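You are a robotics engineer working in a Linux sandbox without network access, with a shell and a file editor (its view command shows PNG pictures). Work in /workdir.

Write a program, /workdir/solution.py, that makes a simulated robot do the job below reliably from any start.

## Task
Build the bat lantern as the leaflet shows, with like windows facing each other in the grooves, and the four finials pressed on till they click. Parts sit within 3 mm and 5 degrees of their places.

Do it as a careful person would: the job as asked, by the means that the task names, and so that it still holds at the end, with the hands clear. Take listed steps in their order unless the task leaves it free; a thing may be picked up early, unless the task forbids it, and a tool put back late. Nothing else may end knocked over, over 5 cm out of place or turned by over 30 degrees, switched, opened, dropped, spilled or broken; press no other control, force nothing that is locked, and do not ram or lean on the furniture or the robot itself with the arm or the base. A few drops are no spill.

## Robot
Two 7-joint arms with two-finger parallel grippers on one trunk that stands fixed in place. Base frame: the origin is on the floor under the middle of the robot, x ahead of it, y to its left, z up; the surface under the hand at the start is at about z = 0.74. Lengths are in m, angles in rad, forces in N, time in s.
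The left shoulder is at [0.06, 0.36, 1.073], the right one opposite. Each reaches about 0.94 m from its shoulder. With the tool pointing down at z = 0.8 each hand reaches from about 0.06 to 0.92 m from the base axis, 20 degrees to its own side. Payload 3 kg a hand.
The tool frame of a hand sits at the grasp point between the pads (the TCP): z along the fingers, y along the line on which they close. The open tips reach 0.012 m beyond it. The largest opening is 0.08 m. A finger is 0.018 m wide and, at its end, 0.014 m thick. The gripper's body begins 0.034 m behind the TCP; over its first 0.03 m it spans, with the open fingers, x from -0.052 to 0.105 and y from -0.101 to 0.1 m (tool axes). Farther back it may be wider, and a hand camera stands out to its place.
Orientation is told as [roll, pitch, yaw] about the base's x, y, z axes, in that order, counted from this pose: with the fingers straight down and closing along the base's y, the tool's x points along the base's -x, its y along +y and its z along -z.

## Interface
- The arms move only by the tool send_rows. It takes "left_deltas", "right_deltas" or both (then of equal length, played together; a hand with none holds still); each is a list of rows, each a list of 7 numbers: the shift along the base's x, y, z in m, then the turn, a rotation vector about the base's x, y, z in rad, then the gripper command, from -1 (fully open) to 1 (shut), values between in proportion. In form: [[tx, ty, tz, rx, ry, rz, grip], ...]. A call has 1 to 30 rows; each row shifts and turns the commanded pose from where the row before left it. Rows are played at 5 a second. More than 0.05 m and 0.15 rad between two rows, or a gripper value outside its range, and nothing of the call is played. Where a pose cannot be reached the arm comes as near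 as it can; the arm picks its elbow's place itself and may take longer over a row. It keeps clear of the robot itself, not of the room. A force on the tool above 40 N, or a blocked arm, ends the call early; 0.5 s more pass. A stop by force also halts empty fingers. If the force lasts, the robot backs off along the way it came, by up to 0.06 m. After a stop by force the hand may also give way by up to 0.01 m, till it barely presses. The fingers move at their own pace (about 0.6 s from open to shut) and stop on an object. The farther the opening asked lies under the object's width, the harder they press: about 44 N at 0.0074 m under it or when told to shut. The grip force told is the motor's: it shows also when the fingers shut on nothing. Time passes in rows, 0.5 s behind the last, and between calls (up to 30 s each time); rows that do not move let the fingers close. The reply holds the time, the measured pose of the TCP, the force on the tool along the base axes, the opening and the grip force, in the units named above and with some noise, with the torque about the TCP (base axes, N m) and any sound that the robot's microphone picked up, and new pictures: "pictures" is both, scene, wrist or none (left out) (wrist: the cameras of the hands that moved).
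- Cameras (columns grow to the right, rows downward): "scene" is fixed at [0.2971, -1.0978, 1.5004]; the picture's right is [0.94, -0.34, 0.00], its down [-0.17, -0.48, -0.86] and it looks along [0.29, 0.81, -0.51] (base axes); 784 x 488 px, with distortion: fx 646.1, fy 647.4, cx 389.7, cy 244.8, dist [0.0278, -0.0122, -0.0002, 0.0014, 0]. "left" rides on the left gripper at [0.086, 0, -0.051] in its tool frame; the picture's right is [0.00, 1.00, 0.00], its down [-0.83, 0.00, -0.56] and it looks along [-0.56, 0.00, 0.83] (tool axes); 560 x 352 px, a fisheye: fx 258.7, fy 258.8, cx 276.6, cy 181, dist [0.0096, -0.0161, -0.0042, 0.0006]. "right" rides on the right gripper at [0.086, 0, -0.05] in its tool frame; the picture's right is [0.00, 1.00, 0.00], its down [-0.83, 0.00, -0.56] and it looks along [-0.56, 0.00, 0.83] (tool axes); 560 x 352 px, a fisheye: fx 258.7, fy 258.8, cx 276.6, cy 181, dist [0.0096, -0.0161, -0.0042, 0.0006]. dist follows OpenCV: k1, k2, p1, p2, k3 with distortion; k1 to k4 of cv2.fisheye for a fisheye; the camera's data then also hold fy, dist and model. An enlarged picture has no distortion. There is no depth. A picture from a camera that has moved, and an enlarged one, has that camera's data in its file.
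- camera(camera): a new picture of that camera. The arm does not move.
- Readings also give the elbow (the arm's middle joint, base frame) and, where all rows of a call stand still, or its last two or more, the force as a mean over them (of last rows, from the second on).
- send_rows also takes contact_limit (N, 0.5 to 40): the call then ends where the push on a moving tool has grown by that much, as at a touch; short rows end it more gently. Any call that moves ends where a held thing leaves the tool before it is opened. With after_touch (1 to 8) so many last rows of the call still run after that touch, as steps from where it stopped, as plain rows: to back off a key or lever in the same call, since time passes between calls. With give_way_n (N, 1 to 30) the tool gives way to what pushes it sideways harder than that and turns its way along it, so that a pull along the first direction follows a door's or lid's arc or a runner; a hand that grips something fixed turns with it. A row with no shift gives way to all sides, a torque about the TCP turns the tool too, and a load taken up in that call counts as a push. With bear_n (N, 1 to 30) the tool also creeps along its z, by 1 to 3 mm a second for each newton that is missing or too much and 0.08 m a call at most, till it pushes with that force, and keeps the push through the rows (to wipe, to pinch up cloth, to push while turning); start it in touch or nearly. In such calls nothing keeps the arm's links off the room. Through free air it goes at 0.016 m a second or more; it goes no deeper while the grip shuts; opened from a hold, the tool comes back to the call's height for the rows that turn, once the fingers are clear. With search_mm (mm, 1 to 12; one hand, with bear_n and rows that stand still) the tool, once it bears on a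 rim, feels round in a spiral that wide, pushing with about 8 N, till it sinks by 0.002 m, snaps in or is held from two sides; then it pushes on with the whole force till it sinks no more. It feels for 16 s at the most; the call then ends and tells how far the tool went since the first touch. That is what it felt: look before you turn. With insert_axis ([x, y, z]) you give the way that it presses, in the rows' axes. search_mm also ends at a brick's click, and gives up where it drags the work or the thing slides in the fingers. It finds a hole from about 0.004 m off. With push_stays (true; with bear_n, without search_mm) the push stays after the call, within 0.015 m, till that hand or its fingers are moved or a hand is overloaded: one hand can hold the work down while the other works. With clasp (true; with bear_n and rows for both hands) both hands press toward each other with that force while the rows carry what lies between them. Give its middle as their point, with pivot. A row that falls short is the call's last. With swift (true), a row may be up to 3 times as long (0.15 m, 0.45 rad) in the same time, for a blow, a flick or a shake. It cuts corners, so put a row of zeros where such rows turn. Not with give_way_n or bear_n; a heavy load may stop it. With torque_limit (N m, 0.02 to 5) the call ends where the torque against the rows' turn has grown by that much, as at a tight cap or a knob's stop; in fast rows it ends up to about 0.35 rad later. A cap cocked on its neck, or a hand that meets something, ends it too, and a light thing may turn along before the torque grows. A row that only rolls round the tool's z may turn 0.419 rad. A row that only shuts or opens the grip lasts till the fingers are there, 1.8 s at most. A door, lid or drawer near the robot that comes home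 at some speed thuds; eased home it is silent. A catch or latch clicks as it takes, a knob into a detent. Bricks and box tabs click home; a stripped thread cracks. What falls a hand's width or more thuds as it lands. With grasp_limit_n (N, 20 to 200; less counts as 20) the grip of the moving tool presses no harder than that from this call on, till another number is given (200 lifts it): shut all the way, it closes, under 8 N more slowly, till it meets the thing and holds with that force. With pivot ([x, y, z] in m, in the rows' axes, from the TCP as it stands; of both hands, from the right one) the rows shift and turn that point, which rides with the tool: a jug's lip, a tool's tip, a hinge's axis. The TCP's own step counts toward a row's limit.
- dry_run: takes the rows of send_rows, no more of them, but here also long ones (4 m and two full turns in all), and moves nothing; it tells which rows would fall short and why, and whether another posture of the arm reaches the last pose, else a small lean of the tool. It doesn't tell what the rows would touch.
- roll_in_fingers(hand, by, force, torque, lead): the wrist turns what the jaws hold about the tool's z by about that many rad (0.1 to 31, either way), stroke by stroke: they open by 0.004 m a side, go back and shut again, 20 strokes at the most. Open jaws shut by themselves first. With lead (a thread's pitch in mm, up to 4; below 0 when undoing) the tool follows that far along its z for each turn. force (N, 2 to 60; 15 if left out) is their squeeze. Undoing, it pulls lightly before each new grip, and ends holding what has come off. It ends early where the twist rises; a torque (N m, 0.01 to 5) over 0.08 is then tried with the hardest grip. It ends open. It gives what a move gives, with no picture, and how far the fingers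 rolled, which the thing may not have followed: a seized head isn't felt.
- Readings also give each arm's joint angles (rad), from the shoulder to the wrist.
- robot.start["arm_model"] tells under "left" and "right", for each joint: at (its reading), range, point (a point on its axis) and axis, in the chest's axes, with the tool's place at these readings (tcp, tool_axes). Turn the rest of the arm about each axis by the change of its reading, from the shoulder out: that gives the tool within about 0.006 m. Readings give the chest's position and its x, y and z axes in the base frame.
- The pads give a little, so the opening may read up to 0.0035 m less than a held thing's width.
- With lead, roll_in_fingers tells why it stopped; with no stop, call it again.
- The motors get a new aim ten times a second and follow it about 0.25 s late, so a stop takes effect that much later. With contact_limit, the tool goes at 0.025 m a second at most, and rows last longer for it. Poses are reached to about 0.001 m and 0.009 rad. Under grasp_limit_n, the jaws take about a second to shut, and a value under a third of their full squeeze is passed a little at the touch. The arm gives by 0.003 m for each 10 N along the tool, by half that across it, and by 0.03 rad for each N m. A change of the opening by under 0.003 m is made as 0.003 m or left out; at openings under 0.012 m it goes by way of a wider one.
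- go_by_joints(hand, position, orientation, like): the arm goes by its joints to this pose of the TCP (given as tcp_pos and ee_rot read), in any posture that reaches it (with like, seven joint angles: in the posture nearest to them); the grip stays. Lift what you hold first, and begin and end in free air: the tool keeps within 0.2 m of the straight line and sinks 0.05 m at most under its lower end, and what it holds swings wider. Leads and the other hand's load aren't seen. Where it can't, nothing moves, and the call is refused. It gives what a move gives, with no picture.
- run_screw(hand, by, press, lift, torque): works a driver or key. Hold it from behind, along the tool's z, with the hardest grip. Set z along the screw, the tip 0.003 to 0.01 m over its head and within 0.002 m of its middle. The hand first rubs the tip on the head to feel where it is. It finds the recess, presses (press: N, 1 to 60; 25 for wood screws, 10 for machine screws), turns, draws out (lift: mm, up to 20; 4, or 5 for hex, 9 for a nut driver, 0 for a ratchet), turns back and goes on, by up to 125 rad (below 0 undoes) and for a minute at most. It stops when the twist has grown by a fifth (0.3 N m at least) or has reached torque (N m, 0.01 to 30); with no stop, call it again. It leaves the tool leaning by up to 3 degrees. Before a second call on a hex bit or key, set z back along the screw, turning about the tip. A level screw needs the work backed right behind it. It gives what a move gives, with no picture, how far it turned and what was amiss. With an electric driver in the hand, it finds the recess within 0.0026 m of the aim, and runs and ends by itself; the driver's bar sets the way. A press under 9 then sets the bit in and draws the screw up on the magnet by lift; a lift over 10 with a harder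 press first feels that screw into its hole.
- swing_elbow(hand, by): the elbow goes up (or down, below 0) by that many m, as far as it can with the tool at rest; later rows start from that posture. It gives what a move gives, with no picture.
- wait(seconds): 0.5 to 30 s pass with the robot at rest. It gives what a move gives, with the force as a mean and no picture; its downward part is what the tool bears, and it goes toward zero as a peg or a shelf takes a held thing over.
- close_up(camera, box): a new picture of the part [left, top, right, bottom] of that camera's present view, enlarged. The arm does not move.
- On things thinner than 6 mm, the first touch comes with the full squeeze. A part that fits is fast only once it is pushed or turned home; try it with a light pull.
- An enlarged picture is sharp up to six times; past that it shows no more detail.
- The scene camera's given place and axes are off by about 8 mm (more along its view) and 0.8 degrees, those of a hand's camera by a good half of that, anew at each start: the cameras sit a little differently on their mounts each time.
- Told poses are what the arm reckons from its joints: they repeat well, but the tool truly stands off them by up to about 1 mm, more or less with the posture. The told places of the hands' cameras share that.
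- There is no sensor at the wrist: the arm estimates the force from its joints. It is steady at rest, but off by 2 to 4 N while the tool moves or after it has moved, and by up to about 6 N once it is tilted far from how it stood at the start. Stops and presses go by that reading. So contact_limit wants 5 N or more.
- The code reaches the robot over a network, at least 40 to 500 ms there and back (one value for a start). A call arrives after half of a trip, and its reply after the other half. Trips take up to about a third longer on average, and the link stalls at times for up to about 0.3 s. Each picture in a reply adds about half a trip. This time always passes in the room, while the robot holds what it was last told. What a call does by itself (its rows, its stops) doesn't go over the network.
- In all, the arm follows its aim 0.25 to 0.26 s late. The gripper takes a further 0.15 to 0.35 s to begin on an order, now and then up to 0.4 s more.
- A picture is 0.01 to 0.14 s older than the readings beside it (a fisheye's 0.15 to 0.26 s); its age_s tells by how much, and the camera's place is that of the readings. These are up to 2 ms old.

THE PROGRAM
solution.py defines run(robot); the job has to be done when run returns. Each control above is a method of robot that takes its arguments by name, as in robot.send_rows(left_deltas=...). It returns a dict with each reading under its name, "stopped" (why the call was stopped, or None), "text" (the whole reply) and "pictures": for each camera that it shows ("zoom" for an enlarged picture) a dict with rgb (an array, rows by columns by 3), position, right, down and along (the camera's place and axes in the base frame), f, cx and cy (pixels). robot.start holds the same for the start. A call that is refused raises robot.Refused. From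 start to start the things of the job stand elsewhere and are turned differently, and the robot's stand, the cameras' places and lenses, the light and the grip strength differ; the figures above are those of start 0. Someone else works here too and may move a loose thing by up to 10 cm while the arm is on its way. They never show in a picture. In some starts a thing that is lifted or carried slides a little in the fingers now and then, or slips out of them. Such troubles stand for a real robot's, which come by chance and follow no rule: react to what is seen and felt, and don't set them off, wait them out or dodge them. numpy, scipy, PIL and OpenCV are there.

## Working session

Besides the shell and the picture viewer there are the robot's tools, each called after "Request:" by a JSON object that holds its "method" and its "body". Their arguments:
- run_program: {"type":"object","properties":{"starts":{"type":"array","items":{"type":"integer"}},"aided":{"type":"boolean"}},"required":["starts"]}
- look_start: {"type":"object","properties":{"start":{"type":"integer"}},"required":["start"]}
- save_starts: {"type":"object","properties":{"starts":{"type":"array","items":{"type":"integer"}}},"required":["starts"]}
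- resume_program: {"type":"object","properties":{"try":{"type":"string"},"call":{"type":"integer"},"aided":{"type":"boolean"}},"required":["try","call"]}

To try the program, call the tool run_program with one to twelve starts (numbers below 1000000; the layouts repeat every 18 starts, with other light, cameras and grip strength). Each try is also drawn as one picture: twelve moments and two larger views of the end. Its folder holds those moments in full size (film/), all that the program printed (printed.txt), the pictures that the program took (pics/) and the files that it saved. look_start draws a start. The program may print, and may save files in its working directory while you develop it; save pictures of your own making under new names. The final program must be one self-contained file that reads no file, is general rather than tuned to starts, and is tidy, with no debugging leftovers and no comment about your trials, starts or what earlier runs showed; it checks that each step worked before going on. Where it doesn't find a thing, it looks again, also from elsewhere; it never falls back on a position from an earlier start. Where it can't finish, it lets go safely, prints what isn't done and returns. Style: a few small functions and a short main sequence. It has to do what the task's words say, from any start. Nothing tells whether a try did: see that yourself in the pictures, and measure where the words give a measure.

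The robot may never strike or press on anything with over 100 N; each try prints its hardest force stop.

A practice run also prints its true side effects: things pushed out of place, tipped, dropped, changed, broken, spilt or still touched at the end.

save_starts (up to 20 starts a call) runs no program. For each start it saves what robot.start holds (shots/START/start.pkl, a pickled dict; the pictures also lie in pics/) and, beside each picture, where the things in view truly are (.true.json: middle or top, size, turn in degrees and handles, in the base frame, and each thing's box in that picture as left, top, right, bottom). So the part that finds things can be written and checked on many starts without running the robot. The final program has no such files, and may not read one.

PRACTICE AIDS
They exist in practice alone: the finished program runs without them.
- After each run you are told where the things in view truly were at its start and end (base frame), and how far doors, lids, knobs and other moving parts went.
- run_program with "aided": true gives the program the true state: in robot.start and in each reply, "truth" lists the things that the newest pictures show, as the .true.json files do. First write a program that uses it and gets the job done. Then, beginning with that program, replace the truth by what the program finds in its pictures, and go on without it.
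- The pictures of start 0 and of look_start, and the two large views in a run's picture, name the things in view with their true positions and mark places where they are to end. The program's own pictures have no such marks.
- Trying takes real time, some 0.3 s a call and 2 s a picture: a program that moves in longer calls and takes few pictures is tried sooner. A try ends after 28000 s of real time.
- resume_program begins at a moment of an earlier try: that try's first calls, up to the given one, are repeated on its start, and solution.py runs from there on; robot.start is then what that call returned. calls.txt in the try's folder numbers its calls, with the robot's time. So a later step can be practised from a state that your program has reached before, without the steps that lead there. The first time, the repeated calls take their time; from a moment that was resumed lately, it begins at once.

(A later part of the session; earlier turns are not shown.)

```bash
cd /workdir; sed -n 215,460p src/f_job.py; cat dev/logx.py
```

```text
    """The easiest way to take a part to its seat, if that is wanted, or to a free spot."""
    seats = [(bench.seat_of(part) @ spin(Z, yaw), 0, True) for yaw in range(0, 360, 360 // part.kind.turns) if seat]
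    return best_plan(bench.arms, part, seats + spare_places(bench, part, things), things, bench.floor)


def shut_in_later(bench, part):
    """Whether a finial lies where it is easier to take now than once the lantern stands."""
    if part.shape is not FINIAL or part.place is None or tilt(part.place) < 30 or part.tries > 2:
        return False
    walls = [other for other in bench.parts if other.shape not in (FINIAL, ROOF)]
    built = [(wall.shape, bench.base.place @ wall.seat) for wall in walls]
    later = plan_for(bench, part, False, bench.things(part, *walls) + built)
    if later and later.cost < 25:
        return False
    now = plan_for(bench, part, False, bench.things(part))
    return now is not None and (later is None or now.cost < later.cost - 2)


def next_part(bench):
    """The part to work on and whether its turn to be seated has come; (None, False) when all are seated."""
    waiting = [part for part in bench.parts if not part.seated]
    due = min((part for part in waiting if part.kind is waiting[0].kind), key=lambda part: part.tries // 7, default=None)
    early = (part for part in waiting if due.shape not in (BASE, FINIAL, ROOF) and due.place is not None
             and shut_in_later(bench, part))
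    part = next(early, due)
    return part, part is due


# ---------------------------------------------------------------- handling

def pick(bench, part, plan):
    """Hovers over a part, looks whether it is still there, and lifts it."""
    arm, grip, expected = plan.arm, plan.grip, part.place
    bench.use(arm)
    arm.set_opening(grip.width + SLACK)
    arm.travel(raised(grasp(part.place @ plan.turn, part.shape, grip), 0.055), bench.things())
    views = [arm.look(part.corners())] + (bench.side_views(arm, part.corners()) if part.shape in (BAT, STAR) else [])
    if not bench.refit(part, views, (3, 3, 0.8, 2, 2, 4), (5, 5, 0.8, 3, 3, 8)):
        part.lose()
        raise Trouble(f"the {part.kind.name} is not where it was seen")
    tool = grasp(part.place @ plan.turn, part.shape, grip)
    part.grasps.append(arm.tool if tool is None else tool)
    if tool is None or apart(part.shape, part.place, expected) > 6 * MM:
        raise Trouble(f"the {part.kind.name} has moved")
    if arm.settle(raised(tool, 8 * MM), np.zeros(3), 0.8 * MM):
        arm.feel(raised(tool, -4 * MM * by_edges(grip)))
    hold = inv(tool) @ part.place @ plan.turn
    hold[:3, 3] += moved(inv(arm.tool), tool[:3, 3]) * (1, 0, 1)
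    part.lose()
    if arm.tool[2, 3] > tool[2, 3] + 3 * MM:
        raise Trouble(f"the fingers met something beside the {part.kind.name}")
    arm.set_opening(0)
    arm.play([])
    if not grip.width / 2 < arm.opening < grip.width + 1.5 * MM:
        raise Trouble(f"the {part.kind.name} is not between the fingers")
    arm.part, arm.width, arm.hold, arm.snapped = part, arm.opening, hold, False
    arm.play([raised(arm.tool, 0.02)], 5 * MM)


def check_hold(bench, arm, views):
    """Sees how the part sits in the fingers now."""
    far = (5, 0.7, 5, 3, 8, 10) if arm.part.shape is ROOF else (5, 0.7, 5, 1, 8, 1)
    place, _ = fit_near_or_far(arm.part.shape, arm.tool @ arm.hold, views, (1.2, 0.4, 1.2, 0.7, 1.5, 0.7), far,
                               bench.things(), arm.tool)
    arm.hold = inv(arm.tool) @ place


def aim(bench, arm, turn):
    """Hovers over the seat, looks at the part and at what will bear it. Gives the part's goal."""
    part = arm.part
    bearers = list(dict.fromkeys(bearer for bearer, _ in part.supports if bearer is not bench.base))
    arm.travel(raised(bench.seat_of(part), part.kind.depth + 0.025) @ turn @ inv(arm.hold), bench.things())
    views = bench.lantern_views(arm, moved(arm.tool @ arm.hold, part.shape.corners))
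    check_hold(bench, arm, views)
    for bearer in bearers:
        bench.refit(bearer, views, (0.7, 0.7, 0.4, 0.7, 0.7, 1.5), (1.5, 1.5, 1, 2, 2, 2), arm.solids(arm.tool)[3:])
    return bench.seat_of(part) @ turn


def lower(arm, goal, force):
    """Lowers the held part till it bears with a force. Tells how high over its goal it stops."""
    way = (arm.tool @ arm.hold)[2, 3] - goal[2, 3] + (4 + 0.35 * force) * MM
    arm.play([raised(arm.tool, -way)], MM, contact_limit=force)
    return (arm.tool @ arm.hold)[2, 3] - goal[2, 3]


def push_in(arm, goal):
    """Lowers the held part straight into its seat, feeling for the way in if it lands on the rim."""
    shape, depth = arm.part.shape, arm.part.kind.depth
    if not arm.settle(raised(goal @ inv(arm.hold), depth + 2.5 * MM), arm.hold[:3, 3], 0.4 * MM):
        return False
    left = lower(arm, goal, 7)
    if left > depth - 2.5 * MM and shape is not FRAME:
        arm.bear(10, search_mm=3)
        left = lower(arm, goal, 7)
    if left > depth - 2.5 * MM:
        return False
    if shape is FINIAL:
        arm.bear(24)
        return True
    return left < 2 * MM or lower(arm, goal, 12) < 2.5 * MM


def slide_in(arm, goal, early, attempt):
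    """Puts one corner of the held window into its groove, then the other, and slides it down."""
    aside = (0, 0.5, -0.5)[attempt % 3]
    rim = raised(goal, arm.part.kind.depth)
    tools = [rim @ at(x, aside, z) @ spin(Y, roll) @ inv(arm.hold) for x, z, roll in
             ((-1.5, 4.4, 4), (-1.5, -0.8, 4), (1.2, -0.8, 4), (1.2, -6, 4), (0, -12, 0))]
    if not arm.settle(tools[0], arm.hold[:3, 3], 0.5 * MM) or arm.play(tools[1:], MM, contact_limit=7)["stopped"]:
        return False
    tool = raised(goal @ inv(arm.hold), early)
    arm.play([raised(tool, 5 * MM)], 4 * MM, contact_limit=10)
    if arm.tool[2, 3] < tool[2, 3] + 8 * MM:
        arm.play([raised(tool, 0 if early else -3 * MM)], MM, contact_limit=8)
    return arm.tool[2, 3] < tool[2, 3] + 5 * MM


def let_go(bench, arm, expected, near, far):
    """Opens the fingers, rises and looks where the part has come to rest."""
    part, arm.part = arm.part, None
    part.place, part.snapped = expected, arm.snapped
    arm.set_opening(arm.width + SLACK)
    arm.play([raised(arm.tool, 0.02), raised(arm.tool, 0.05)], 0.01)
    views = bench.lantern_views(arm, part.corners()) if bench.over_base(part.middle()) else [arm.look(part.corners())]
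    if not bench.refit(part, views, near, far):
        part.lose()
        raise Trouble(f"the {part.kind.name} did not stay where it was put")


def insert(bench, arm, plan):
    """Sets the held part into its seat, aiming anew each time that it does not go in."""
    part = arm.part
    turn, early = inv(bench.seat_of(part)) @ plan.goal, early_release(plan.grip)
    for attempt in range(6):
        goal = aim(bench, arm, turn)
        if slide_in(arm, goal, early, attempt) if part.shape in (BAT, STAR) else push_in(arm, goal):
            return let_go(bench, arm, goal @ inv(turn), (1, 1, 1, 1, 1, 2), (2, 2, 4 + early / MM / 3, 3, 3, 3))
        arm.play([raised(arm.tool, goal[2, 3] + part.kind.depth + 0.025 - (arm.tool @ arm.hold)[2, 3])], 5 * MM)
    raise Trouble(f"the {part.kind.name} does not go in")


def put_aside(bench, arm, goal):
    """Sets the held part down on a free spot."""
    shape = arm.part.shape
    arm.travel(raised(goal, 0.03) @ inv(arm.hold), bench.things())
    held = moved(arm.tool @ arm.hold, shape.corners)
    check_hold(bench, arm, [arm.look(held)] + bench.side_views(arm, held))
    tool, floor = goal @ inv(arm.hold), lowest([(shape, goal)])
    tool = raised(tool, floor - lowest(hand(tool, arm.width + SLACK) + arm.solids(tool)[3:]))
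    arm.play([raised(tool, 6 * MM)], 0.01)
    arm.feel(raised(tool, -5 * MM))
    rest = pose(goal[:3, 3], np.cross(goal[:3, 2], Z) * (tilt(goal) < 30)) @ pose(-goal[:3, 3]) @ goal
    let_go(bench, arm, raised(rest, floor - lowest([(shape, rest)])), (3, 3, 0.5, 1, 1, 5), (6, 6, 0.5, 1, 1, 10))


def poke(bench, arm, tool):
    """Sets the shut fingers down on something."""
    bench.use(arm)
    arm.set_opening(0)
    arm.travel(raised(tool, 0.04), bench.things())
    arm.settle(raised(tool, 6 * MM), np.zeros(3), 0.8 * MM)
    arm.play([raised(tool, -7 * MM)], 1.5 * MM, contact_limit=7)


def press(bench, finial):
    """Presses a finial that sits on its pin down with a fingertip, listening for its click."""
    others = bench.things(finial)
    for arm, tool in pokes(bench.arms, list(top_points(finial))[:1], [0]):
        if crowding(arm, tool, 0, others, bench.board[2, 3], 0.04) < 5:
            arm.snapped = False
            poke(bench, arm, tool)
            arm.bear(30)
            arm.play([raised(arm.tool, 0.05)], 0.01)
            finial.snapped = arm.snapped
            break
    if not finial.snapped:
        raise Trouble("the finial has not clicked")


def drag(bench, part):
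    """Draws a part that cannot be grasped where it lies into the open, under a fingertip."""
    others = bench.things(part)
    way = best_drag(bench.arms, part, next(free_spots(bench, part.middle(), others)), others)
    if way is None:
        part.lose()
        raise Trouble(f"there is no way to get at the {part.kind.name}")
    arm, tool, pull = way
    poke(bench, arm, tool)
    pressed = raised(arm.tool, -1.5 * MM)
    part.place = pose(pull) @ part.place
    part.lose()
    arm.play([pressed, pose(pull) @ pressed], 4 * MM, contact_limit=20)
    arm.play([raised(arm.tool, 0.05)], 0.01)


def advance(bench, part, due):
    """Takes the next step with a part: finds it, frees it, moves it or presses it home."""
    if part is bench.base:
        return bench.survey()
    if part.place is None:
        bench.find_again(part)
    elif part.shape is FINIAL and bench.in_seat(part):
        press(bench, part)
    elif plan := plan_for(bench, part, due, bench.things(part)):
        pick(bench, part, plan)
        insert(bench, plan.arm, plan) if plan.seats else put_aside(bench, plan.arm, plan.goal)
    else:
        drag(bench, part)
    part.seated = bench.in_seat(part) and (part.snapped or part.shape is not FINIAL)


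def recover(bench):
    """Sets down whatever is held, and lifts the hands clear."""
    for arm in [arm for arm in bench.arms if arm.part or arm in bench.working]:
        with suppress(Trouble, bench.robot.Refused):
            if arm.part:
                held = arm.tool @ arm.hold
                bench.use(arm)
                put_aside(bench, arm, resting(arm.part.shape, held, next(free_spots(bench, held[:3, 3], bench.things()))))
        if arm.part:
            arm.part.last_seen, arm.part = arm.tool @ arm.hold, None
        arm.set_opening(arm.opening + SLACK)
        arm.play([raised(arm.tool, max(0, 0.96 - arm.tool[2, 3]))], 0.01)


def run(robot):
    bench = Bench(robot)
    part, due = next_part(bench)
    while part and part.tries < 14:
        part.tries += 1
        try:
            advance(bench, part, due)
        except (Trouble, robot.Refused) as trouble:
            print(trouble)
            recover(bench)
        part, due = next_part(bench)
    bench.use(None)
    missing = [part.kind.name for part in bench.parts if not part.seated]
    print("Not done: " + ", ".join(missing) if missing else "The lantern is built.")


# ======== development logging
import builtins, traceback, time, os, re, pickle
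_LOG = open('log.txt', 'w'); _S = dict(n=0, truth=[], clock=0, depth=0, quiet=0)
def L(*a): builtins.print('%6.1f' % _S['clock'], *a, file=_LOG); _LOG.flush()
def print(*a): L('PRINT', *a); builtins.print(*a)
_N = {id(v): k for k, v in list(globals().items()) if isinstance(v, Shape)}
def _r(v, d=1): return np.round(np.asarray(v, float), d).tolist()
def _show(T): return '%s rpy%s' % (_r(T[:3, 3] / MM), _r(Rotation.from_matrix(T[:3, :3]).as_euler('xyz', degrees=True)))
def _d(a, b): s = step_between(a, b); return '%s %s' % (_r(s[:3] / MM, 2), _r(s[3:] / DEG, 2))
def _overlay(view, shape, place, others, text):
    im = np.ascontiguousarray(np.asarray(view.lens['rgb'])[:, :, ::-1]).copy()
    px, ac, _, _ = outline(view, shape, place, others, np.eye(4))
    if len(px):
        off, s = edge_offsets(view, px, ac, 2)
        for p, o, ss in zip(px, off, s):
            cv2.circle(im, tuple(np.round(p * 16).astype(int).tolist()), 8, (0, 255, 0) if abs(o) < 1.2 and ss > 0.5 else (255, 0, 255), -1, cv2.LINE_AA, 4)
    cv2.putText(im, '%d %s' % (_S['n'], text), (4, 16), 0, 0.55, (0, 255, 255), 2)
    return cv2.resize(im, (im.shape[1] * 560 // im.shape[0], 560))
_TN = dict(BASE='lantern base', CANDLE='pillar candle', POST='grooved post', BAT='bat window', STAR='star window', FRAME='top frame', FINIAL='finial', ROOF='lantern roof')
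def _truth(shape, place):
    c = moved(place, shape.middle); ts = [t for t in _S['truth'] if t['name'] == _TN.get(_N.get(id(shape), 'BASE'))]
    if not ts: return ''
    t = min(ts, key=lambda t: norm(t['centre'] - c)); return 'TRUTH d%s yaw %s tilt %s' % (_r((c - t['centre']) / MM), t['yaw'], t['tilt'])
_fit = fit
def _dump(name, thing):
    with open(name, 'ab') as f: pickle.dump(thing, f)
def _names(things): return [(_N[id(s)], p) for s, p in things]
def _view(v): return dict(key=(_r(v.lens['position'], 4), round(v.lens['cx'], 1), round(v.lens['cy'], 1)), camera=v.camera, screens=_names(v.screens))
def _shares(shape, place, views, others):
    out = []
    for view in views:
        px, ac, _, _ = outline(view, shape, place, others, np.eye(4))
        if len(px) > 10:
            off, s = edge_offsets(view, px, ac, 2); out.append('%.2f/%d' % ((s * (abs(off) < 1.2)).mean(), len(px)))
        else: out.append('-')
    return ' '.join(out)
def _report(tag, shape, guess, place, share, views, others):
    _S['n'] += 1
    cv2.imwrite('f%03d.jpg' % _S['n'], np.hstack([_overlay(v, shape, place, others, '%s %.2f' % (_N.get(id(shape)), share)) for v in views]), [1, 85])
    L('   %s#%d' % (tag, _S['n']), _N.get(id(shape), 'LANTERN'), 'sh %.2f (%s)' % (share, _shares(shape, place, views, others)), 'moved', _d(guess, place), 'at', _show(place), _truth(shape, place))
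def fit(shape, guess, views, spread, others=(), frame=None):
    place, share = _fit(shape, guess, views, spread, others, frame)
    if not _S['quiet']: _report('fit', shape, guess, place, share, views, others)
    return place, share
def _quiet(f, *a):
    _S['quiet'] += 1
    try: return f(*a)
    finally: _S['quiet'] -= 1
_nof = fit_near_or_far
def fit_near_or_far(shape, guess, views, near, far, others, frame=None):
    place, share = _quiet(_nof, shape, guess, views, near, far, others, frame)
    if not _S['quiet']:
        _report('nof', shape, guess, place, share, views, others)
        if id(shape) in _N: _dump('fits.pkl', dict(n=_S['n'], who=traceback.extract_stack()[-3].name, shape=_N[id(shape)], guess=guess, views=[_view(v) for v in views], near=near, far=far, others=_names(others), frame=frame, place=place, share=share, truth=_S['truth']))
    return place, share
_best_guess = best_guess
def best_guess(shape, guesses, views, things):
    place, share = _quiet(_best_guess, shape, guesses, views, things)
    _report('rest%d' % len(guesses), shape, place, place, share, views, things)
    _dump('fits.pkl', dict(n=_S['n'], who='rest', shape=_N[id(shape)], views=[_view(v) for v in views], guesses=guesses, others=_names(things), place=place, share=share, truth=_S['truth']))
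    return place, share
class _Robot:
    def __init__(self, robot): self._r = robot; self.start = robot.start; self.Refused = robot.Refused; _S['truth'] = robot.start.get('truth', [])
    def __getattr__(self, name):
        def call(**kw):
            reply = getattr(self._r, name)(**kw)
            _S['calls'] = _S.get('calls', 0) + 1
            _S['clock'] = reply.get('clock', _S['clock']); _S['truth'] = reply.get('truth') or _S['truth']
            extra = [l for l in reply['text'].split('\n') if re.search('sound|hear|click|thud|since|slid|slip', l) and 'truth' not in l]
            if extra: L('      TEXT', [e[:200] for e in extra])
            return reply
        return call
_play = Arm.play
def _logged_play(self, waypoints, stride=0.04, rests=1, **options):
    reply = _play(self, waypoints, stride, rests, **options)
    if options and (options != {'contact_limit': 10} or len(waypoints) != 2) or reply['stopped'] or (waypoints and norm(step_between(waypoints[-1], self.tool)[:3]) > 0.002):
        L('      play', self.side[0], options, 'err', _d(waypoints[-1], self.tool) if waypoints else '', 'z %.1f' % (self.tool[2, 3] / MM), 'F', reply[self.side + '_wrist_force'], 'w', self.opening, re.sub(r' \(\w+ hand\): the force on the tool', '', reply['stopped'] or '')[:60].replace('changed by as much as was asked; the comm', 'touch'))
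    return reply
Arm.play = _logged_play
def _wrap(cls, name, before=None, after=None):
    inner = getattr(cls, name)
    def outer(self, *a, **k):
        if before: L(name, before(self, *a, **k))
        out = inner(self, *a, **k)
        if after: L('  ->', name, after(self, out, *a, **k))
        return out
    setattr(cls, name, outer)
def _plan(part, pl):
    if pl is None: return 'NONE ' + part.kind.name
    tool = grasp(part.place @ pl.turn, part.shape, pl.grip); put = pl.goal @ inv(part.place @ pl.turn) @ tool
    f = lambda t: '%d/%d' % (np.arctan2(-t[1, 0], -t[0, 0]) / DEG, np.copysign(tilt(t), t[2, 0]))
    return f"{part.kind.name} w{pl.grip.width/MM:.0f} {pl.arm.side} {f(tool)}>{f(put)} {'seat' if pl.seats else 'aside'} cost {pl.cost:.1f} goal {_r(pl.goal[:3,3]/MM,0)}"
def _wrapf(name, before=None, after=None):
    inner = globals()[name]
    def outer(*a, **k):
        if before: L(name, before(*a, **k))
        out = inner(*a, **k)
        if after and (text := after(out, *a, **k)): L('  ->', name, text)
        return out
    globals()[name] = outer
def _state(s, p, due):
    arms = [{k: (v if k != 'lens' else {**v, 'rgb': np.asarray(v['rgb']).shape}) for k, v in vars(a).items() if k not in ('robot', 'part')} for a in s.arms]
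    parts = [dict(place=q.place, last_seen=q.last_seen, seated=q.seated, snapped=q.snapped, grasps=q.grasps, tries=q.tries - (q is p)) for q in s.parts]
    _dump('states.pkl', dict(call=_S.get('calls', 0), arms=arms, parts=parts, board=s.board, working=[s.arms.index(a) for a in s.working], name=p.kind.name))
    return '=========== %s #%d try %d call %d' % (p.kind.name, s.parts.index(p), p.tries, _S.get('calls', 0))
_wrapf('advance', _state, lambda o, b, p, due: 'SEATED' if p.seated else 'off %.1f' % (apart(p.shape, p.place, b.seat_of(p)) / MM) if p.place is not None and b.over_base(p.middle()) else '')
_wrapf('plan_for', None, lambda o, b, p, *a: _plan(p, o) if traceback.extract_stack()[-4].name != 'shut_in_later' and traceback.extract_stack()[-3].name != 'shut_in_later' else '')
_wrapf('best_drag', None, lambda o, *a: o and '%s %s pull %s' % (o[0].side, _show(o[1]), _r(o[2] / MM)))
_wrapf('pick', None, lambda o, b, p, pl: 'w %.4f' % pl.arm.opening)
_wrapf('aim', None, lambda o, b, arm, *a: 'goal ' + _show(o) + ' hold ' + _show(arm.hold))
_wrapf('push_in', None, lambda o, arm, goal: '%s off %s' % (o, _d(goal, arm.tool @ arm.hold)))
_wrapf('slide_in', None, lambda o, arm, goal, *a: '%s off %s' % (o, _d(goal, arm.tool @ arm.hold)))
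_wrap(Bench, 'search', lambda s, ps, *a: [p.kind.name for p in ps])
_wrap(Arm, 'calibrate', None, lambda s, o, *a: 'mount ' + _show(s.mount) + ' base ' + _show(o) + _truth(BASE, o))
_run = run
def run(robot):
    t0 = time.time()
    try: _run(_Robot(robot))
    except Exception: L(traceback.format_exc()); builtins.print(traceback.format_exc()[-700:])
    L('END real %.0f s cpu %.0f' % (time.time() - t0, time.process_time()))
```

```bash
cd /workdir; grep -H "OPEN_PADS" runs/01[2-5]_start*/log.txt | sed 's/runs\///; s/\/log.txt//' | cut -c1-150; grep -H "> calibrate" runs/01[2-5]_start*/log.txt | sed 's/runs\///; s/\/log.txt//' | cut -c1-220
```

```text
012_start0:  14.7    fit#2 OPEN_PADS sh 0.94 n161 moved [-0.47, -1.7, -2.46] [0.41, 0.34, 0.57] at [559.8, 168.9, 1028.2] rpy[179.6, -12.3, -179.6] 
012_start0:  34.7    fit#6 OPEN_PADS sh 0.90 n161 moved [3.85, 4.93, 4.87] [-0.12, 0.64, 0.17] at [382.8, -465.0, 1035.0] rpy[179.7, -0.6, -159.9] 
012_start1:  13.9    fit#2 OPEN_PADS sh 0.96 n161 moved [-1.0, 4.39, -3.65] [-0.23, -0.3, 0.32] at [559.9, 174.9, 1026.5] rpy[-179.7, -11.6, -179.6] 
012_start1:  33.3    fit#6 OPEN_PADS sh 0.93 n161 moved [0.79, -4.59, -3.78] [-0.45, 0.13, -0.48] at [380.6, -473.8, 1026.1] rpy[-179.5, -0.3, -160.5]
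012_start5:  13.5    fit#2 OPEN_PADS sh 0.95 n161 moved [-2.98, 1.7, -1.03] [0.25, 0.45, -0.06] at [557.7, 170.4, 1029.3] rpy[179.8, -12.2, 179.9] 
012_start5:  31.2    fit#6 OPEN_PADS sh 0.97 n161 moved [4.34, -5.25, -3.37] [-0.32, 0.06, 0.24] at [384.2, -475.0, 1026.7] rpy[-179.7, -0.3, -159.7] 
012_start7:  13.2    fit#2 OPEN_PADS sh 0.97 n161 moved [-1.0, -2.44, 5.85] [-0.2, 0.09, 0.43] at [559.4, 167.1, 1035.5] rpy[-179.5, -11.9, -179.9] 
012_start7:  30.6    fit#6 OPEN_PADS sh 0.95 n161 moved [-3.29, 0.03, 1.36] [-0.03, 0.68, -0.08] at [376.4, -469.2, 1030.8] rpy[179.7, -0.7, -159.9] 
013_start0:  16.8    fit#2 OPEN_PADS sh 0.95 (0.92/161 0.99/161) moved [-0.47, -1.7, -2.46] [0.42, 0.35, 0.57] at [560.5, 168.4, 1027.8] rpy[179.5, -1
013_start0:  37.6    fit#6 OPEN_PADS sh 0.88 (0.90/161 0.84/161) moved [-1.28, 3.57, 6.93] [-0.49, 0.41, 0.27] at [394.0, -311.1, 1100.6] rpy[179.7, 3
013_start1:  16.3    fit#2 OPEN_PADS sh 0.95 (0.92/161 0.97/161) moved [-1.06, 4.38, -3.63] [-0.2, -0.29, 0.28] at [559.3, 176.1, 1025.7] rpy[179.9, -
013_start1:  36.2    fit#6 OPEN_PADS sh 0.94 (0.96/161 0.92/161) moved [4.32, -1.94, -3.66] [-0.25, 0.15, -0.67] at [399.0, -315.4, 1090.2] rpy[-180.0
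013_start5:  15.7    fit#2 OPEN_PADS sh 0.95 (0.91/161 0.99/161) moved [-2.99, 1.69, -1.01] [0.26, 0.44, -0.04] at [557.0, 172.1, 1029.1] rpy[179.5, -
013_start5:  33.8    fit#6 OPEN_PADS sh 0.89 (0.84/161 0.92/161) moved [7.29, -1.38, -1.67] [-0.15, -0.27, 0.06] at [402.4, -316.7, 1092.1] rpy[-179.6
013_start7:  15.4    fit#2 OPEN_PADS sh 0.96 (0.95/161 0.97/161) moved [-0.97, -2.44, 5.85] [-0.19, 0.08, 0.45] at [558.6, 166.8, 1036.1] rpy[-179.5, 
013_start7:  33.3    fit#6 OPEN_PADS sh 0.95 (0.98/161 0.93/161) moved [-3.06, -1.79, -0.48] [-0.38, 0.63, -0.04] at [391.5, -315.3, 1093.0] rpy[179.8
014_start0:  16.9    fit#2 OPEN_PADS sh 0.95 (0.92/161 0.99/161) moved [-0.46, -1.69, -2.47] [0.41, 0.35, 0.57] at [559.5, 167.9, 1028.2] rpy[179.4, -
014_start0:  37.8    fit#6 OPEN_PADS sh 0.89 (0.90/161 0.86/161) moved [-1.31, 3.57, 6.92] [-0.49, 0.42, 0.27] at [393.9, -311.4, 1101.2] rpy[179.9, 3
014_start2:  16.4    fit#2 OPEN_PADS sh 0.95 (0.92/161 0.99/161) moved [6.34, 6.82, -7.15] [0.43, -0.07, 0.44] at [565.8, 178.0, 1023.1] rpy[179.2, -1
014_start2:  36.3    fit#6 OPEN_PADS sh 0.93 (0.95/161 0.89/161) moved [-1.0, -0.58, -4.46] [-0.09, 0.08, 0.08] at [394.9, -316.1, 1088.9] rpy[-179.7,
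014_start3:  14.8    fit#2 OPEN_PADS sh 0.91 (0.81/161 0.99/161) moved [0.27, 4.49, 3.08] [0.41, -0.12, 0.21] at [560.0, 174.9, 1033.0] rpy[179.7, -11
014_start3:  31.0    fit#6 OPEN_PADS sh 0.89 (0.84/161 0.93/161) moved [-2.2, -7.0, 1.71] [-0.55, -0.26, 0.24] at [392.9, -320.4, 1097.9] rpy[-179.5, 
014_start4:  14.9    fit#2 OPEN_PADS sh 0.95 (0.92/161 0.98/161) moved [-1.21, -2.87, 1.92] [0.05, -0.14, 0.08] at [559.0, 167.3, 1032.7] rpy[179.9, -
014_start4:  32.5    fit#6 OPEN_PADS sh 0.92 (0.95/161 0.88/161) moved [6.17, -1.32, 6.21] [-0.05, -0.15, -0.21] at [401.2, -318.4, 1098.3] rpy[179.9,
014_start5:  15.9    fit#2 OPEN_PADS sh 0.95 (0.92/161 0.99/161) moved [-2.99, 1.68, -1.04] [0.25, 0.43, -0.05] at [557.4, 171.9, 1029.2] rpy[179.9, -
014_start5:  34.0    fit#6 OPEN_PADS sh 0.92 (0.93/161 0.91/161) moved [7.26, -1.23, -1.65] [-0.38, -0.12, -0.16] at [402.6, -316.8, 1092.5] rpy[-179.
014_start7:  15.4    fit#2 OPEN_PADS sh 0.97 (0.96/161 0.97/161) moved [-0.97, -2.46, 5.84] [-0.19, 0.08, 0.44] at [559.0, 167.0, 1035.6] rpy[-179.7, 
014_start7:  33.5    fit#6 OPEN_PADS sh 0.95 (0.98/161 0.93/161) moved [-3.06, -1.8, -0.46] [-0.39, 0.63, -0.05] at [391.3, -315.9, 1092.8] rpy[179.7,
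015_start10:  15.8    fit#2 OPEN_PADS sh 0.90 (0.81/161 0.99/161) moved [2.64, 0.04, -3.95] [0.11, 0.2, 0.35] at [562.9, 170.6, 1025.7] rpy[-179.9, -1
015_start10:  34.0    fit#6 OPEN_PADS sh 0.94 (0.96/161 0.91/161) moved [1.81, 3.63, -3.79] [0.06, 0.1, -0.64] at [398.0, -310.4, 1090.4] rpy[179.6, 3
015_start11:  14.3    fit#2 OPEN_PADS sh 0.94 (0.91/161 0.98/161) moved [1.58, -3.68, -3.93] [-0.34, 0.01, -0.19] at [561.7, 167.2, 1025.1] rpy[-179.6
015_start11:  30.8    fit#6 OPEN_PADS sh 0.88 (0.82/161 0.94/161) moved [2.17, 2.29, 1.44] [0.03, 0.17, 0.47] at [397.5, -313.0, 1094.6] rpy[179.8, 31
015_start12:  16.0    fit#2 OPEN_PADS sh 0.88 (0.77/161 0.98/161) moved [1.84, 2.37, 2.51] [-0.03, -0.24, 0.68] at [562.2, 172.4, 1033.3] rpy[179.8, -
015_start12:  34.4    fit#6 OPEN_PADS sh 0.69 (0.54/161 0.85/161) moved [5.58, 7.57, 0.24] [0.82, -0.3, -0.39] at [402.3, -306.4, 1093.9] rpy[179.7, 3
015_start14:  16.0    fit#2 OPEN_PADS sh 0.92 (0.86/161 0.98/161) moved [4.07, -2.28, -3.97] [-0.05, 0.31, 0.11] at [562.8, 168.2, 1025.7] rpy[179.9, 
015_start14:  33.9    fit#6 OPEN_PADS sh 0.69 (0.46/161 0.92/161) moved [-5.36, -6.6, 4.0] [0.21, 0.06, 0.06] at [391.3, -322.7, 1097.2] rpy[179.9, 32
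015_start3:  14.6    fit#2 OPEN_PADS sh 0.88 (0.78/161 0.99/161) moved [0.32, 4.46, 3.09] [0.44, -0.18, 0.29] at [561.7, 174.9, 1033.6] rpy[179.5, -11
015_start3:  30.6    fit#6 OPEN_PADS sh 0.89 (0.85/161 0.94/161) moved [-2.2, -7.01, 1.71] [-0.55, -0.27, 0.23] at [392.7, -320.3, 1097.7] rpy[-179.4,
015_start8:  17.7    fit#2 OPEN_PADS sh 0.62 (0.50/161 0.75/161) moved [4.05, -1.79, 2.52] [-0.48, 0.86, 1.17] at [563.6, 169.6, 1033.3] rpy[-179.5, -
015_start8:  39.4    fit#6 OPEN_PADS sh 0.93 (0.95/161 0.92/161) moved [-0.1, 2.79, 4.1] [-0.13, -0.16, 0.17] at [393.4, -311.3, 1097.4] rpy[-179.6, 3
012_start0:  28.5   -> calibrate mount [2.7, 0.8, -1.8] rpy[-0.4, -0.5, 0.3] base [658.5, -29.5, 746.1] rpy[0.0, 0.0, 0.0]TRUTH d[-1.5, 0.5, 0.1] yaw -90.0 tilt 0
012_start0:  49.8   -> calibrate mount [-2.4, -7.9, 1.5] rpy[-0.5, -0.4, 0.2] base [659.6, -30.3, 746.2] rpy[0.0, 0.0, -0.1]TRUTH d[-0.4, -0.3, 0.2] yaw -90.0 tilt 0
012_start1:  27.1   -> calibrate mount [-4.3, 2.8, -3.2] rpy[0.3, 0.1, 0.4] base [660.0, -80.0, 746.5] rpy[0.0, 0.0, -0.1]TRUTH d[-0.0, -0.0, 0.5] yaw -90.0 tilt 0
012_start1:  47.2   -> calibrate mount [4.0, 2.3, -2.5] rpy[-0.3, 0.4, -0.1] base [659.1, -80.2, 745.6] rpy[0.0, 0.0, -0.1]TRUTH d[-0.9, -0.2, -0.4] yaw -90.0 tilt 0
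012_start5:  25.5   -> calibrate mount [-1.9, 2.5, 0.5] rpy[-0.4, -0.0, -0.2] base [695.7, 18.8, 746.3] rpy[0.0, 0.0, 0.1]TRUTH d[-0.3, -0.2, 0.3] yaw -90.0 tilt 0
012_start5:  45.0   -> calibrate mount [6.6, -0.4, -3.9] rpy[-0.3, 0.1, 0.3] base [696.0, 19.0, 746.1] rpy[0.0, 0.0, 0.2]TRUTH d[0.0, -0.0, 0.1] yaw -90.0 tilt 0
012_start7:  25.1   -> calibrate mount [2.5, -1.2, 5.7] rpy[0.1, 0.1, 0.4] base [653.7, -10.2, 746.3] rpy[0.0, 0.0, 2.8]TRUTH d[-0.3, -0.2, 0.3] yaw -87.0 tilt 0
012_start7:  46.2   -> calibrate mount [-0.6, 0.8, 3.2] rpy[-0.6, -0.3, -0.1] base [653.3, -11.4, 745.2] rpy[0.0, 0.0, 2.3]TRUTH d[-0.7, -1.4, -0.8] yaw -87.0 tilt 0
013_start0:  30.7   -> calibrate mount [2.6, 0.8, -1.8] rpy[-0.4, -0.4, 0.3] base [658.6, -29.6, 746.0] rpy[0.0, 0.0, 0.0]TRUTH d[-1.4, 0.4, -0.0] yaw -90.0 tilt 0
013_start0:  53.0   -> calibrate mount [-2.3, -7.9, 1.5] rpy[-0.5, -0.5, 0.2] base [659.6, -30.1, 746.3] rpy[0.0, 0.0, -0.1]TRUTH d[-0.4, -0.1, 0.3] yaw -90.0 tilt 0
013_start1:  29.4   -> calibrate mount [-4.4, 2.8, -3.2] rpy[0.3, 0.1, 0.3] base [660.0, -80.0, 746.4] rpy[0.0, 0.0, 0.1]TRUTH d[0.0, 0.0, 0.4] yaw -90.0 tilt 0
013_start1:  52.9   -> calibrate mount [4.0, 2.3, -2.5] rpy[-0.3, 0.4, -0.1] base [659.2, -80.3, 745.6] rpy[0.0, 0.0, -0.1]TRUTH d[-0.8, -0.3, -0.4] yaw -90.0 tilt 0
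013_start5:  27.6   -> calibrate mount [-1.9, 2.5, 0.5] rpy[-0.4, -0.0, -0.2] base [695.7, 18.6, 746.3] rpy[0.0, 0.0, 0.1]TRUTH d[-0.3, -0.4, 0.3] yaw -90.0 tilt 0
013_start5:  47.9   -> calibrate mount [6.6, -0.3, -3.8] rpy[-0.3, 0.1, 0.3] base [696.0, 19.1, 746.0] rpy[0.0, 0.0, 0.2]TRUTH d[0.0, 0.1, 0.0] yaw -90.0 tilt 0
013_start7:  27.1   -> calibrate mount [2.5, -1.2, 5.7] rpy[0.1, 0.1, 0.4] base [653.5, -10.3, 746.1] rpy[0.0, 0.0, 2.8]TRUTH d[-0.5, -0.3, 0.1] yaw -87.0 tilt 0
013_start7:  47.0   -> calibrate mount [-0.7, 0.8, 3.2] rpy[-0.6, -0.3, -0.1] base [653.1, -11.2, 745.2] rpy[0.0, 0.0, 2.4]TRUTH d[-0.9, -1.2, -0.8] yaw -87.0 tilt 0
014_start0:  30.9   -> calibrate mount [2.7, 0.8, -1.8] rpy[-0.4, -0.5, 0.3] base [658.4, -29.5, 746.0] rpy[0.0, 0.0, -0.0]TRUTH d[-1.6, 0.5, 0.0] yaw -90.0 tilt 0
014_start0:  53.1   -> calibrate mount [-2.2, -7.9, 1.5] rpy[-0.5, -0.5, 0.2] base [659.6, -30.3, 746.3] rpy[0.0, 0.0, -0.1]TRUTH d[-0.4, -0.3, 0.3] yaw -90.0 tilt 0
014_start2:  29.5   -> calibrate mount [-6.0, -3.2, -8.9] rpy[-0.1, -0.4, 0.2] base [657.2, -64.7, 746.0] rpy[0.0, 0.0, -7.3]TRUTH d[0.2, 0.3, 0.0] yaw -97.0 tilt 0
014_start2:  50.6   -> calibrate mount [0.4, 4.4, -0.7] rpy[-0.1, -0.4, 0.1] base [657.3, -66.1, 745.9] rpy[0.0, 0.0, -7.5]TRUTH d[0.3, -1.1, -0.1] yaw -97.0 tilt 0
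014_start3:  25.3   -> calibrate mount [-4.4, -1.1, 2.6] rpy[0.2, -0.2, -0.1] base [758.5, 69.2, 745.7] rpy[0.0, 0.0, -0.0]TRUTH d[-1.5, -0.8, -0.3] yaw -90.0 tilt 0
014_start4:  26.3   -> calibrate mount [2.8, 0.8, 2.1] rpy[0.3, 0.0, 0.0] base [659.9, -79.2, 746.0] rpy[0.0, 0.0, 0.0]TRUTH d[-0.1, 0.8, -0.0] yaw -90.0 tilt 0
014_start4:  45.1   -> calibrate mount [5.6, -6.8, -0.0] rpy[-0.0, 0.1, 0.1] base [660.0, -80.0, 746.0] rpy[0.0, 0.0, -0.1]TRUTH d[0.0, -0.0, -0.0] yaw -90.0 tilt 0
014_start5:  27.8   -> calibrate mount [-1.9, 2.5, 0.5] rpy[-0.4, -0.0, -0.2] base [695.7, 18.8, 746.3] rpy[0.0, 0.0, 0.1]TRUTH d[-0.3, -0.2, 0.3] yaw -90.0 tilt 0
014_start5:  48.1   -> calibrate mount [6.6, -0.3, -3.8] rpy[-0.3, 0.1, 0.3] base [695.9, 19.1, 746.2] rpy[0.0, 0.0, 0.2]TRUTH d[-0.1, 0.1, 0.2] yaw -90.0 tilt 0
014_start7:  27.2   -> calibrate mount [2.6, -1.2, 5.7] rpy[0.1, 0.1, 0.4] base [653.5, -10.3, 746.2] rpy[0.0, 0.0, 2.7]TRUTH d[-0.5, -0.3, 0.2] yaw -87.0 tilt 0
014_start7:  49.3   -> calibrate mount [-0.6, 0.8, 3.3] rpy[-0.6, -0.4, -0.1] base [653.2, -11.3, 745.1] rpy[0.0, 0.0, 2.4]TRUTH d[-0.8, -1.3, -0.9] yaw -87.0 tilt 0
015_start10:  27.8   -> calibrate mount [0.1, -1.3, -4.4] rpy[-0.2, -0.0, 0.2] base [659.4, -30.0, 746.2] rpy[0.0, 0.0, 0.0]TRUTH d[-0.6, -0.0, 0.2] yaw -90.0 tilt 0
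015_start10:  50.0   -> calibrate mount [-1.4, 1.9, -5.2] rpy[0.0, 0.2, -0.2] base [658.6, -30.1, 745.4] rpy[0.0, 0.0, -0.1]TRUTH d[-1.4, -0.1, -0.6] yaw -90.0 tilt 0
015_start11:  25.2   -> calibrate mount [2.8, 0.2, -4.3] rpy[0.1, 0.5, -0.1] base [730.4, -53.8, 746.9] rpy[0.0, 0.0, -3.1]TRUTH d[-0.6, -0.8, 0.9] yaw -93.0 tilt 0
015_start11:  42.4   -> calibrate mount [1.0, -2.8, -2.1] rpy[-0.2, -0.5, 0.0] base [731.0, -52.7, 745.9] rpy[0.0, 0.0, -3.3]TRUTH d[0.0, 0.3, -0.1] yaw -93.0 tilt 0
015_start12:  28.1   -> calibrate mount [-2.0, -2.4, 1.5] rpy[0.2, -0.0, 0.5] base [669.7, -11.9, 745.8] rpy[0.0, 0.0, 0.1]TRUTH d[-1.3, 0.1, -0.2] yaw -90.0 tilt 0
015_start12:  48.4   -> calibrate mount [-2.1, -3.7, -8.6] rpy[0.1, 0.6, -0.5] base [670.6, -12.3, 746.9] rpy[0.0, 0.0, 1.1]TRUTH d[-0.4, -0.3, 0.9] yaw -90.0 tilt 0
015_start14:  27.7   -> calibrate mount [1.9, -2.9, -4.8] rpy[-0.4, 0.2, 0.0] base [644.3, -8.2, 746.8] rpy[0.0, 0.0, -0.1]TRUTH d[-0.7, -0.2, 0.8] yaw -90.0 tilt 0
015_start14:  49.8   -> calibrate mount [0.1, -0.1, 9.4] rpy[0.1, -0.1, -0.2] base [644.7, -7.7, 746.5] rpy[0.0, 0.0, -0.3]TRUTH d[-0.3, 0.3, 0.5] yaw -90.0 tilt 0
015_start3:  25.0   -> calibrate mount [-4.4, -1.2, 2.6] rpy[0.2, -0.1, -0.0] base [758.5, 69.3, 745.5] rpy[0.0, 0.0, -0.0]TRUTH d[-1.5, -0.7, -0.5] yaw -90.0 tilt 0
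015_start3:  43.9   -> calibrate mount [3.1, 0.5, 7.2] rpy[-0.5, 0.1, 0.6] base [759.2, 70.0, 745.7] rpy[0.0, 0.0, -0.1]TRUTH d[-0.8, 0.0, -0.3] yaw -90.0 tilt 0
015_start8:  32.1   -> calibrate mount [2.1, -5.4, 1.9] rpy[-0.7, 0.3, 0.9] base [629.0, 26.6, 750.1] rpy[0.0, 0.0, 1.2]TRUTH d[-5.0, -1.4, 4.1] yaw -88.0 tilt 0
015_start8:  58.2   -> calibrate mount [-0.7, -4.7, -0.3] rpy[-0.0, -0.4, 0.4] base [632.9, 27.7, 746.3] rpy[0.0, 0.0, 1.9]TRUTH d[-1.1, -0.3, 0.3] yaw -88.0 tilt 0
```

```bash
cd /workdir; cat dev/drop.py dev/resume.py dev/vis.py dev/mont.py dev/ed.py; ls runs/015_start8 | head -20; ls runs/015_start8/pics | head -30
```

```text
# ======== dev harness: lets go of chosen parts on the way, to practise the recovery
_DR = dict(rnd=None, done=set())
_hplay = Arm.play
def _dropping(self, waypoints, stride=0.04, rests=1, **options):
    if _DR['rnd'] is None: _DR['rnd'] = np.random.default_rng(int(abs(self.robot.start['left_tcp_pos'][0]) * 1e4 + abs(self.robot.start['right_tcp_pos'][1]) * 1e7) + _DROP_SEED)
    rnd, part = _DR['rnd'], self.part
    if part and id(part) not in _DR['done'] and traceback.extract_stack()[-2].name == 'travel':
        _DR['done'].add(id(part))
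        if rnd.uniform() < _DROP.get(part.kind.name, 0):
            pts = np.array([self.tool[:3, 3]] + [w[:3, 3] for w in waypoints]); cum = np.r_[0, np.cumsum(norm(np.diff(pts, axis=0), axis=1))]
            s = rnd.uniform(0.15, 1) * cum[-1]; k = np.searchsorted(cum, s) - 1
            a = ([self.tool] + list(waypoints))[k]; st = step_between(a, waypoints[k]) * (s - cum[k]) / (cum[k + 1] - cum[k])
            last = pose(turn=st[3:]) @ a; last[:3, 3] = a[:3, 3] + st[:3]
            _hplay(self, list(waypoints[:k]) + [last], stride, 0)
            self.part, part.last_seen = None, self.tool @ self.hold
            self.set_opening(self.width + 0.012)
            L('DROPPED', part.kind.name, _show(part.last_seen), 'frac %.2f' % (s / cum[-1]))
            raise Trouble(f"the {part.kind.name} was let fall")
    return _hplay(self, waypoints, stride, rests, **options)
Arm.play = _dropping
# resume.py run call -> writes solution.py that goes on from that state
import sys,pickle,base64,subprocess
run,call=sys.argv[1],int(sys.argv[2]); f=open(f'/workdir/runs/{run}/states.pkl','rb')
while True:
    st=pickle.load(f)
    if st['call']==call: break
open('/tmp/res.py','w').write(f'''
import base64
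_ST = pickle.loads(base64.b64decode({base64.b64encode(pickle.dumps(st))!r}))
_S['calls'] = _ST['call']
def _init(self, robot):
    self.robot, self.arms, self.parts = robot, [], lantern_parts()
    for d in _ST['arms']:
        a = Arm.__new__(Arm); vars(a).update(d, robot=robot, part=None); a.lens['rgb'] = np.zeros(a.lens['rgb'], np.uint8); self.arms.append(a)
    for q, d in zip(self.parts, _ST['parts']): vars(q).update(d)
    self.base, self.board, self.working = self.parts[0], _ST['board'], [self.arms[i] for i in _ST['working']]
Bench.__init__ = _init
''')
subprocess.run(['/workdir/dev/mk.sh','dev/logx.py','/tmp/res.py']+sys.argv[3:])
import sys,pickle,glob,json,time
src=''.join(open(f).read() for f in sorted(glob.glob('/workdir/src/[a-f]_*.py')))
exec(src)
def loadpic(path):
    j=json.load(open(path[:-4]+'.json')); j=j.get('camera',j)
    j={k:(np.array(v) if isinstance(v,list) else v) for k,v in j.items()}
    j['rgb']=cv2.imread(path)[:,:,::-1].copy(); return j
def draw(view,items,scale=1,others=()):
    im=cv2.resize(np.ascontiguousarray(view.lens['rgb'][:,:,::-1]),None,fx=scale,fy=scale,interpolation=cv2.INTER_CUBIC)
    for k,(shape,place) in enumerate(items):
        px,ac,_,_=outline(view,shape,place,[it for j,it in enumerate(items) if j!=k]+list(others),np.eye(4))
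        if not len(px): continue
        off,s=edge_offsets(view,px,ac,2)
        for p,o,ss in zip(px,off,s):
            c=(0,255,0) if abs(o)<1.2 and ss>0.5 else (255,0,255)
            cv2.circle(im,tuple(np.round(((p+0.5)*scale-0.5)*16).astype(int)),8,c,-1,cv2.LINE_AA,4)
    return im
def grid(ims,out,cols=3):
    h=max(i.shape[0] for i in ims); w=max(i.shape[1] for i in ims); rows=(len(ims)+cols-1)//cols
    g=np.zeros((rows*h,cols*w,3),np.uint8)
    for k,im in enumerate(ims): g[k//cols*h:k//cols*h+im.shape[0],k%cols*w:k%cols*w+im.shape[1]]=im
    cv2.imwrite(out,g)
def show(T): return np.round(T[:3,3]*1000,2).tolist(),np.round(Rotation.from_matrix(T[:3,:3]).as_euler('xyz',degrees=True),2).tolist()
def calib(s,h):
    d=pickle.load(open(f'/workdir/runs/007_start{s}/data.pkl','rb'))
    t=[t for t in d['truth'] if t['name']=='lantern base'][0]
    G=pose(np.array(t['centre'])-[0,0,0.008],Z*(t['yaw']+90)*DEG)
    views=[View(e['pic']) for e in d['log'] if e['tag']=='cal' and e['hand']==h]
    top=rectangle(56,56,16)*MM
    obs=[v.pixels(moved(fit(BASE,G,[v],(5,5,4,0.6,0.6,1.5))[0],top)) for v in views]
    def res(x):
        B=nudged(G,pose(G[:3,3]),np.r_[x[:3],0,0,x[3]]); M=pose(x[4:7],x[7:])
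        return np.concatenate([(v.pixels(moved(B,top),v.told@M)-o).ravel() for v,o in zip(views,obs)]+[x[4:7]/0.004*0.5,x[7:]/0.008*0.5])
    r=least_squares(res,np.zeros(10),x_scale=1e-3)
    return pose(r.x[4:7],r.x[7:]),r
from scipy.spatial import cKDTree
def refine(build,p0,sig,items,iters=3):
    """items: list of (guess pose,[views],spread,others)"""
    p=np.array(p0,float); poses=[it[0] for it in items]
    for itn in range(iters):
        sh=build(*p); meas=[]
        for k,(G,vs,sp,oth) in enumerate(items):
            poses[k],sc=fit(sh,poses[k],vs,sp if itn==0 else np.minimum(sp,1),oth)
            for v in vs:
                px,ac,_,_=outline(v,sh,poses[k],oth,np.eye(4)); off,su=edge_offsets(v,px,ac,(8,5,3)[min(itn,2)])
                m=su>0.5; meas.append((k,v,(px+off[:,None]*ac)[m],ac[m]))
        def res(x):
            sh=build(*x[:len(p)]); out=[(x[:len(p)]-p0)/sig*3]
            for k,v,pts,ac0 in meas:
                d=x[len(p)+6*k:len(p)+6*k+6]; P=nudged(poses[k],pose(poses[k][:3,3]),d*np.repeat([MM,DEG],3))
                px,ac,_,_=outline(v,sh,P,items[k][3],np.eye(4))
                f=lambda px,ac: np.c_[px,15*(ac[:,0]**2-ac[:,1]**2),30*ac[:,0]*ac[:,1]]
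                _,i=cKDTree(f(px,ac)).query(f(pts,ac0)); a=ac[i]*np.sign((ac[i]*ac0).sum(1))[:,None]
                out.append(((pts-px[i])*a).sum(1))
            out+= [x[len(p)+6*k:len(p)+6*k+6]/np.array(it[2]) for k,it in enumerate(items)]
            return np.concatenate(out)
        x=np.r_[p,np.zeros(6*len(items))]
        for _ in range(2):
            r=res(x); J=np.stack([(res(x+0.05*e)-r)/0.05 for e in np.eye(len(x))],1)
            w=1/(1+(r/1.5)**2); w[:len(p)]=1; w[abs(J).max(1)>60]=0
            x=x-np.linalg.solve(J.T*w@J+1e-6*np.eye(len(x)),J.T*w@r)
        p=x[:len(p)]
        for k in range(len(items)): poses[k]=nudged(poses[k],pose(poses[k][:3,3]),x[len(p)+6*k:len(p)+6*k+6]*np.repeat([MM,DEG],3))
        print(np.round(p,2),'med',np.round(np.median(abs(r)),2))
    return p,poses
import sys,cv2,numpy as np
def mont(files,out,cols=2,scale=1.0):
    ims=[]
    for f in files:
        im=cv2.imread(f)
        if scale!=1: im=cv2.resize(im,None,fx=scale,fy=scale,interpolation=cv2.INTER_AREA if scale<1 else cv2.INTER_CUBIC)
        cv2.putText(im,f.split('/')[-1][:-4],(3,14),cv2.FONT_HERSHEY_SIMPLEX,0.45,(0,255,255),1)
        ims.append(im)
    h=max(i.shape[0] for i in ims); w=max(i.shape[1] for i in ims)
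    rows=(len(ims)+cols-1)//cols
    g=np.zeros((rows*h,cols*w,3),np.uint8)
    for k,im in enumerate(ims): g[k//cols*h:k//cols*h+im.shape[0],k%cols*w:k%cols*w+im.shape[1]]=im
    cv2.imwrite(out,g)
if __name__=='__main__':
    mont(sys.argv[4:],sys.argv[1],int(sys.argv[2]),float(sys.argv[3]))
def sub(f,a,b):
    f='/workdir/src/'+f if '/' not in f else f
    s=open(f).read(); assert s.count(a)==1,(f,a,s.count(a)); open(f,'w').write(s.replace(a,b))
def between(f,a,b,new):
    f='/workdir/src/'+f if '/' not in f else f
    s=open(f).read(); assert s.count(a)==1,(f,a,s.count(a)); i=s.index(a); j=s.index(b,i+1) if b else len(s); open(f,'w').write(s[:i]+new+s[j:])
calls.txt
f001.jpg
f002.jpg
f003.jpg
f004.jpg
f005.jpg
f006.jpg
f007.jpg
f008.jpg
f009.jpg
f010.jpg
f011.jpg
f012.jpg
f013.jpg
f014.jpg
f015.jpg
f016.jpg
f017.jpg
f018.jpg
f019.jpg
000_left.json
000_left.png
000_right.json
000_right.png
000_scene.json
000_scene.png
007_left.json
007_left.png
008_zoom.json
008_zoom.png
010_zoom.json
010_zoom.png
011_zoom.json
011_zoom.png
014_zoom.json
014_zoom.png
017_zoom.json
017_zoom.png
020_zoom.json
020_zoom.png
024_zoom.json
024_zoom.png
025_zoom.json
025_zoom.png
028_zoom.json
028_zoom.png
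031_zoom.json
031_zoom.png
034_zoom.json
034_zoom.png
```

```bash
cd /workdir; python3 dev/mont.py pics/m.png 2 0.7 runs/015_start8/f002.jpg runs/015_start12/f006.jpg runs/015_start14/f006.jpg runs/015_start12/f002.jpg
```

```text
(no output)
```

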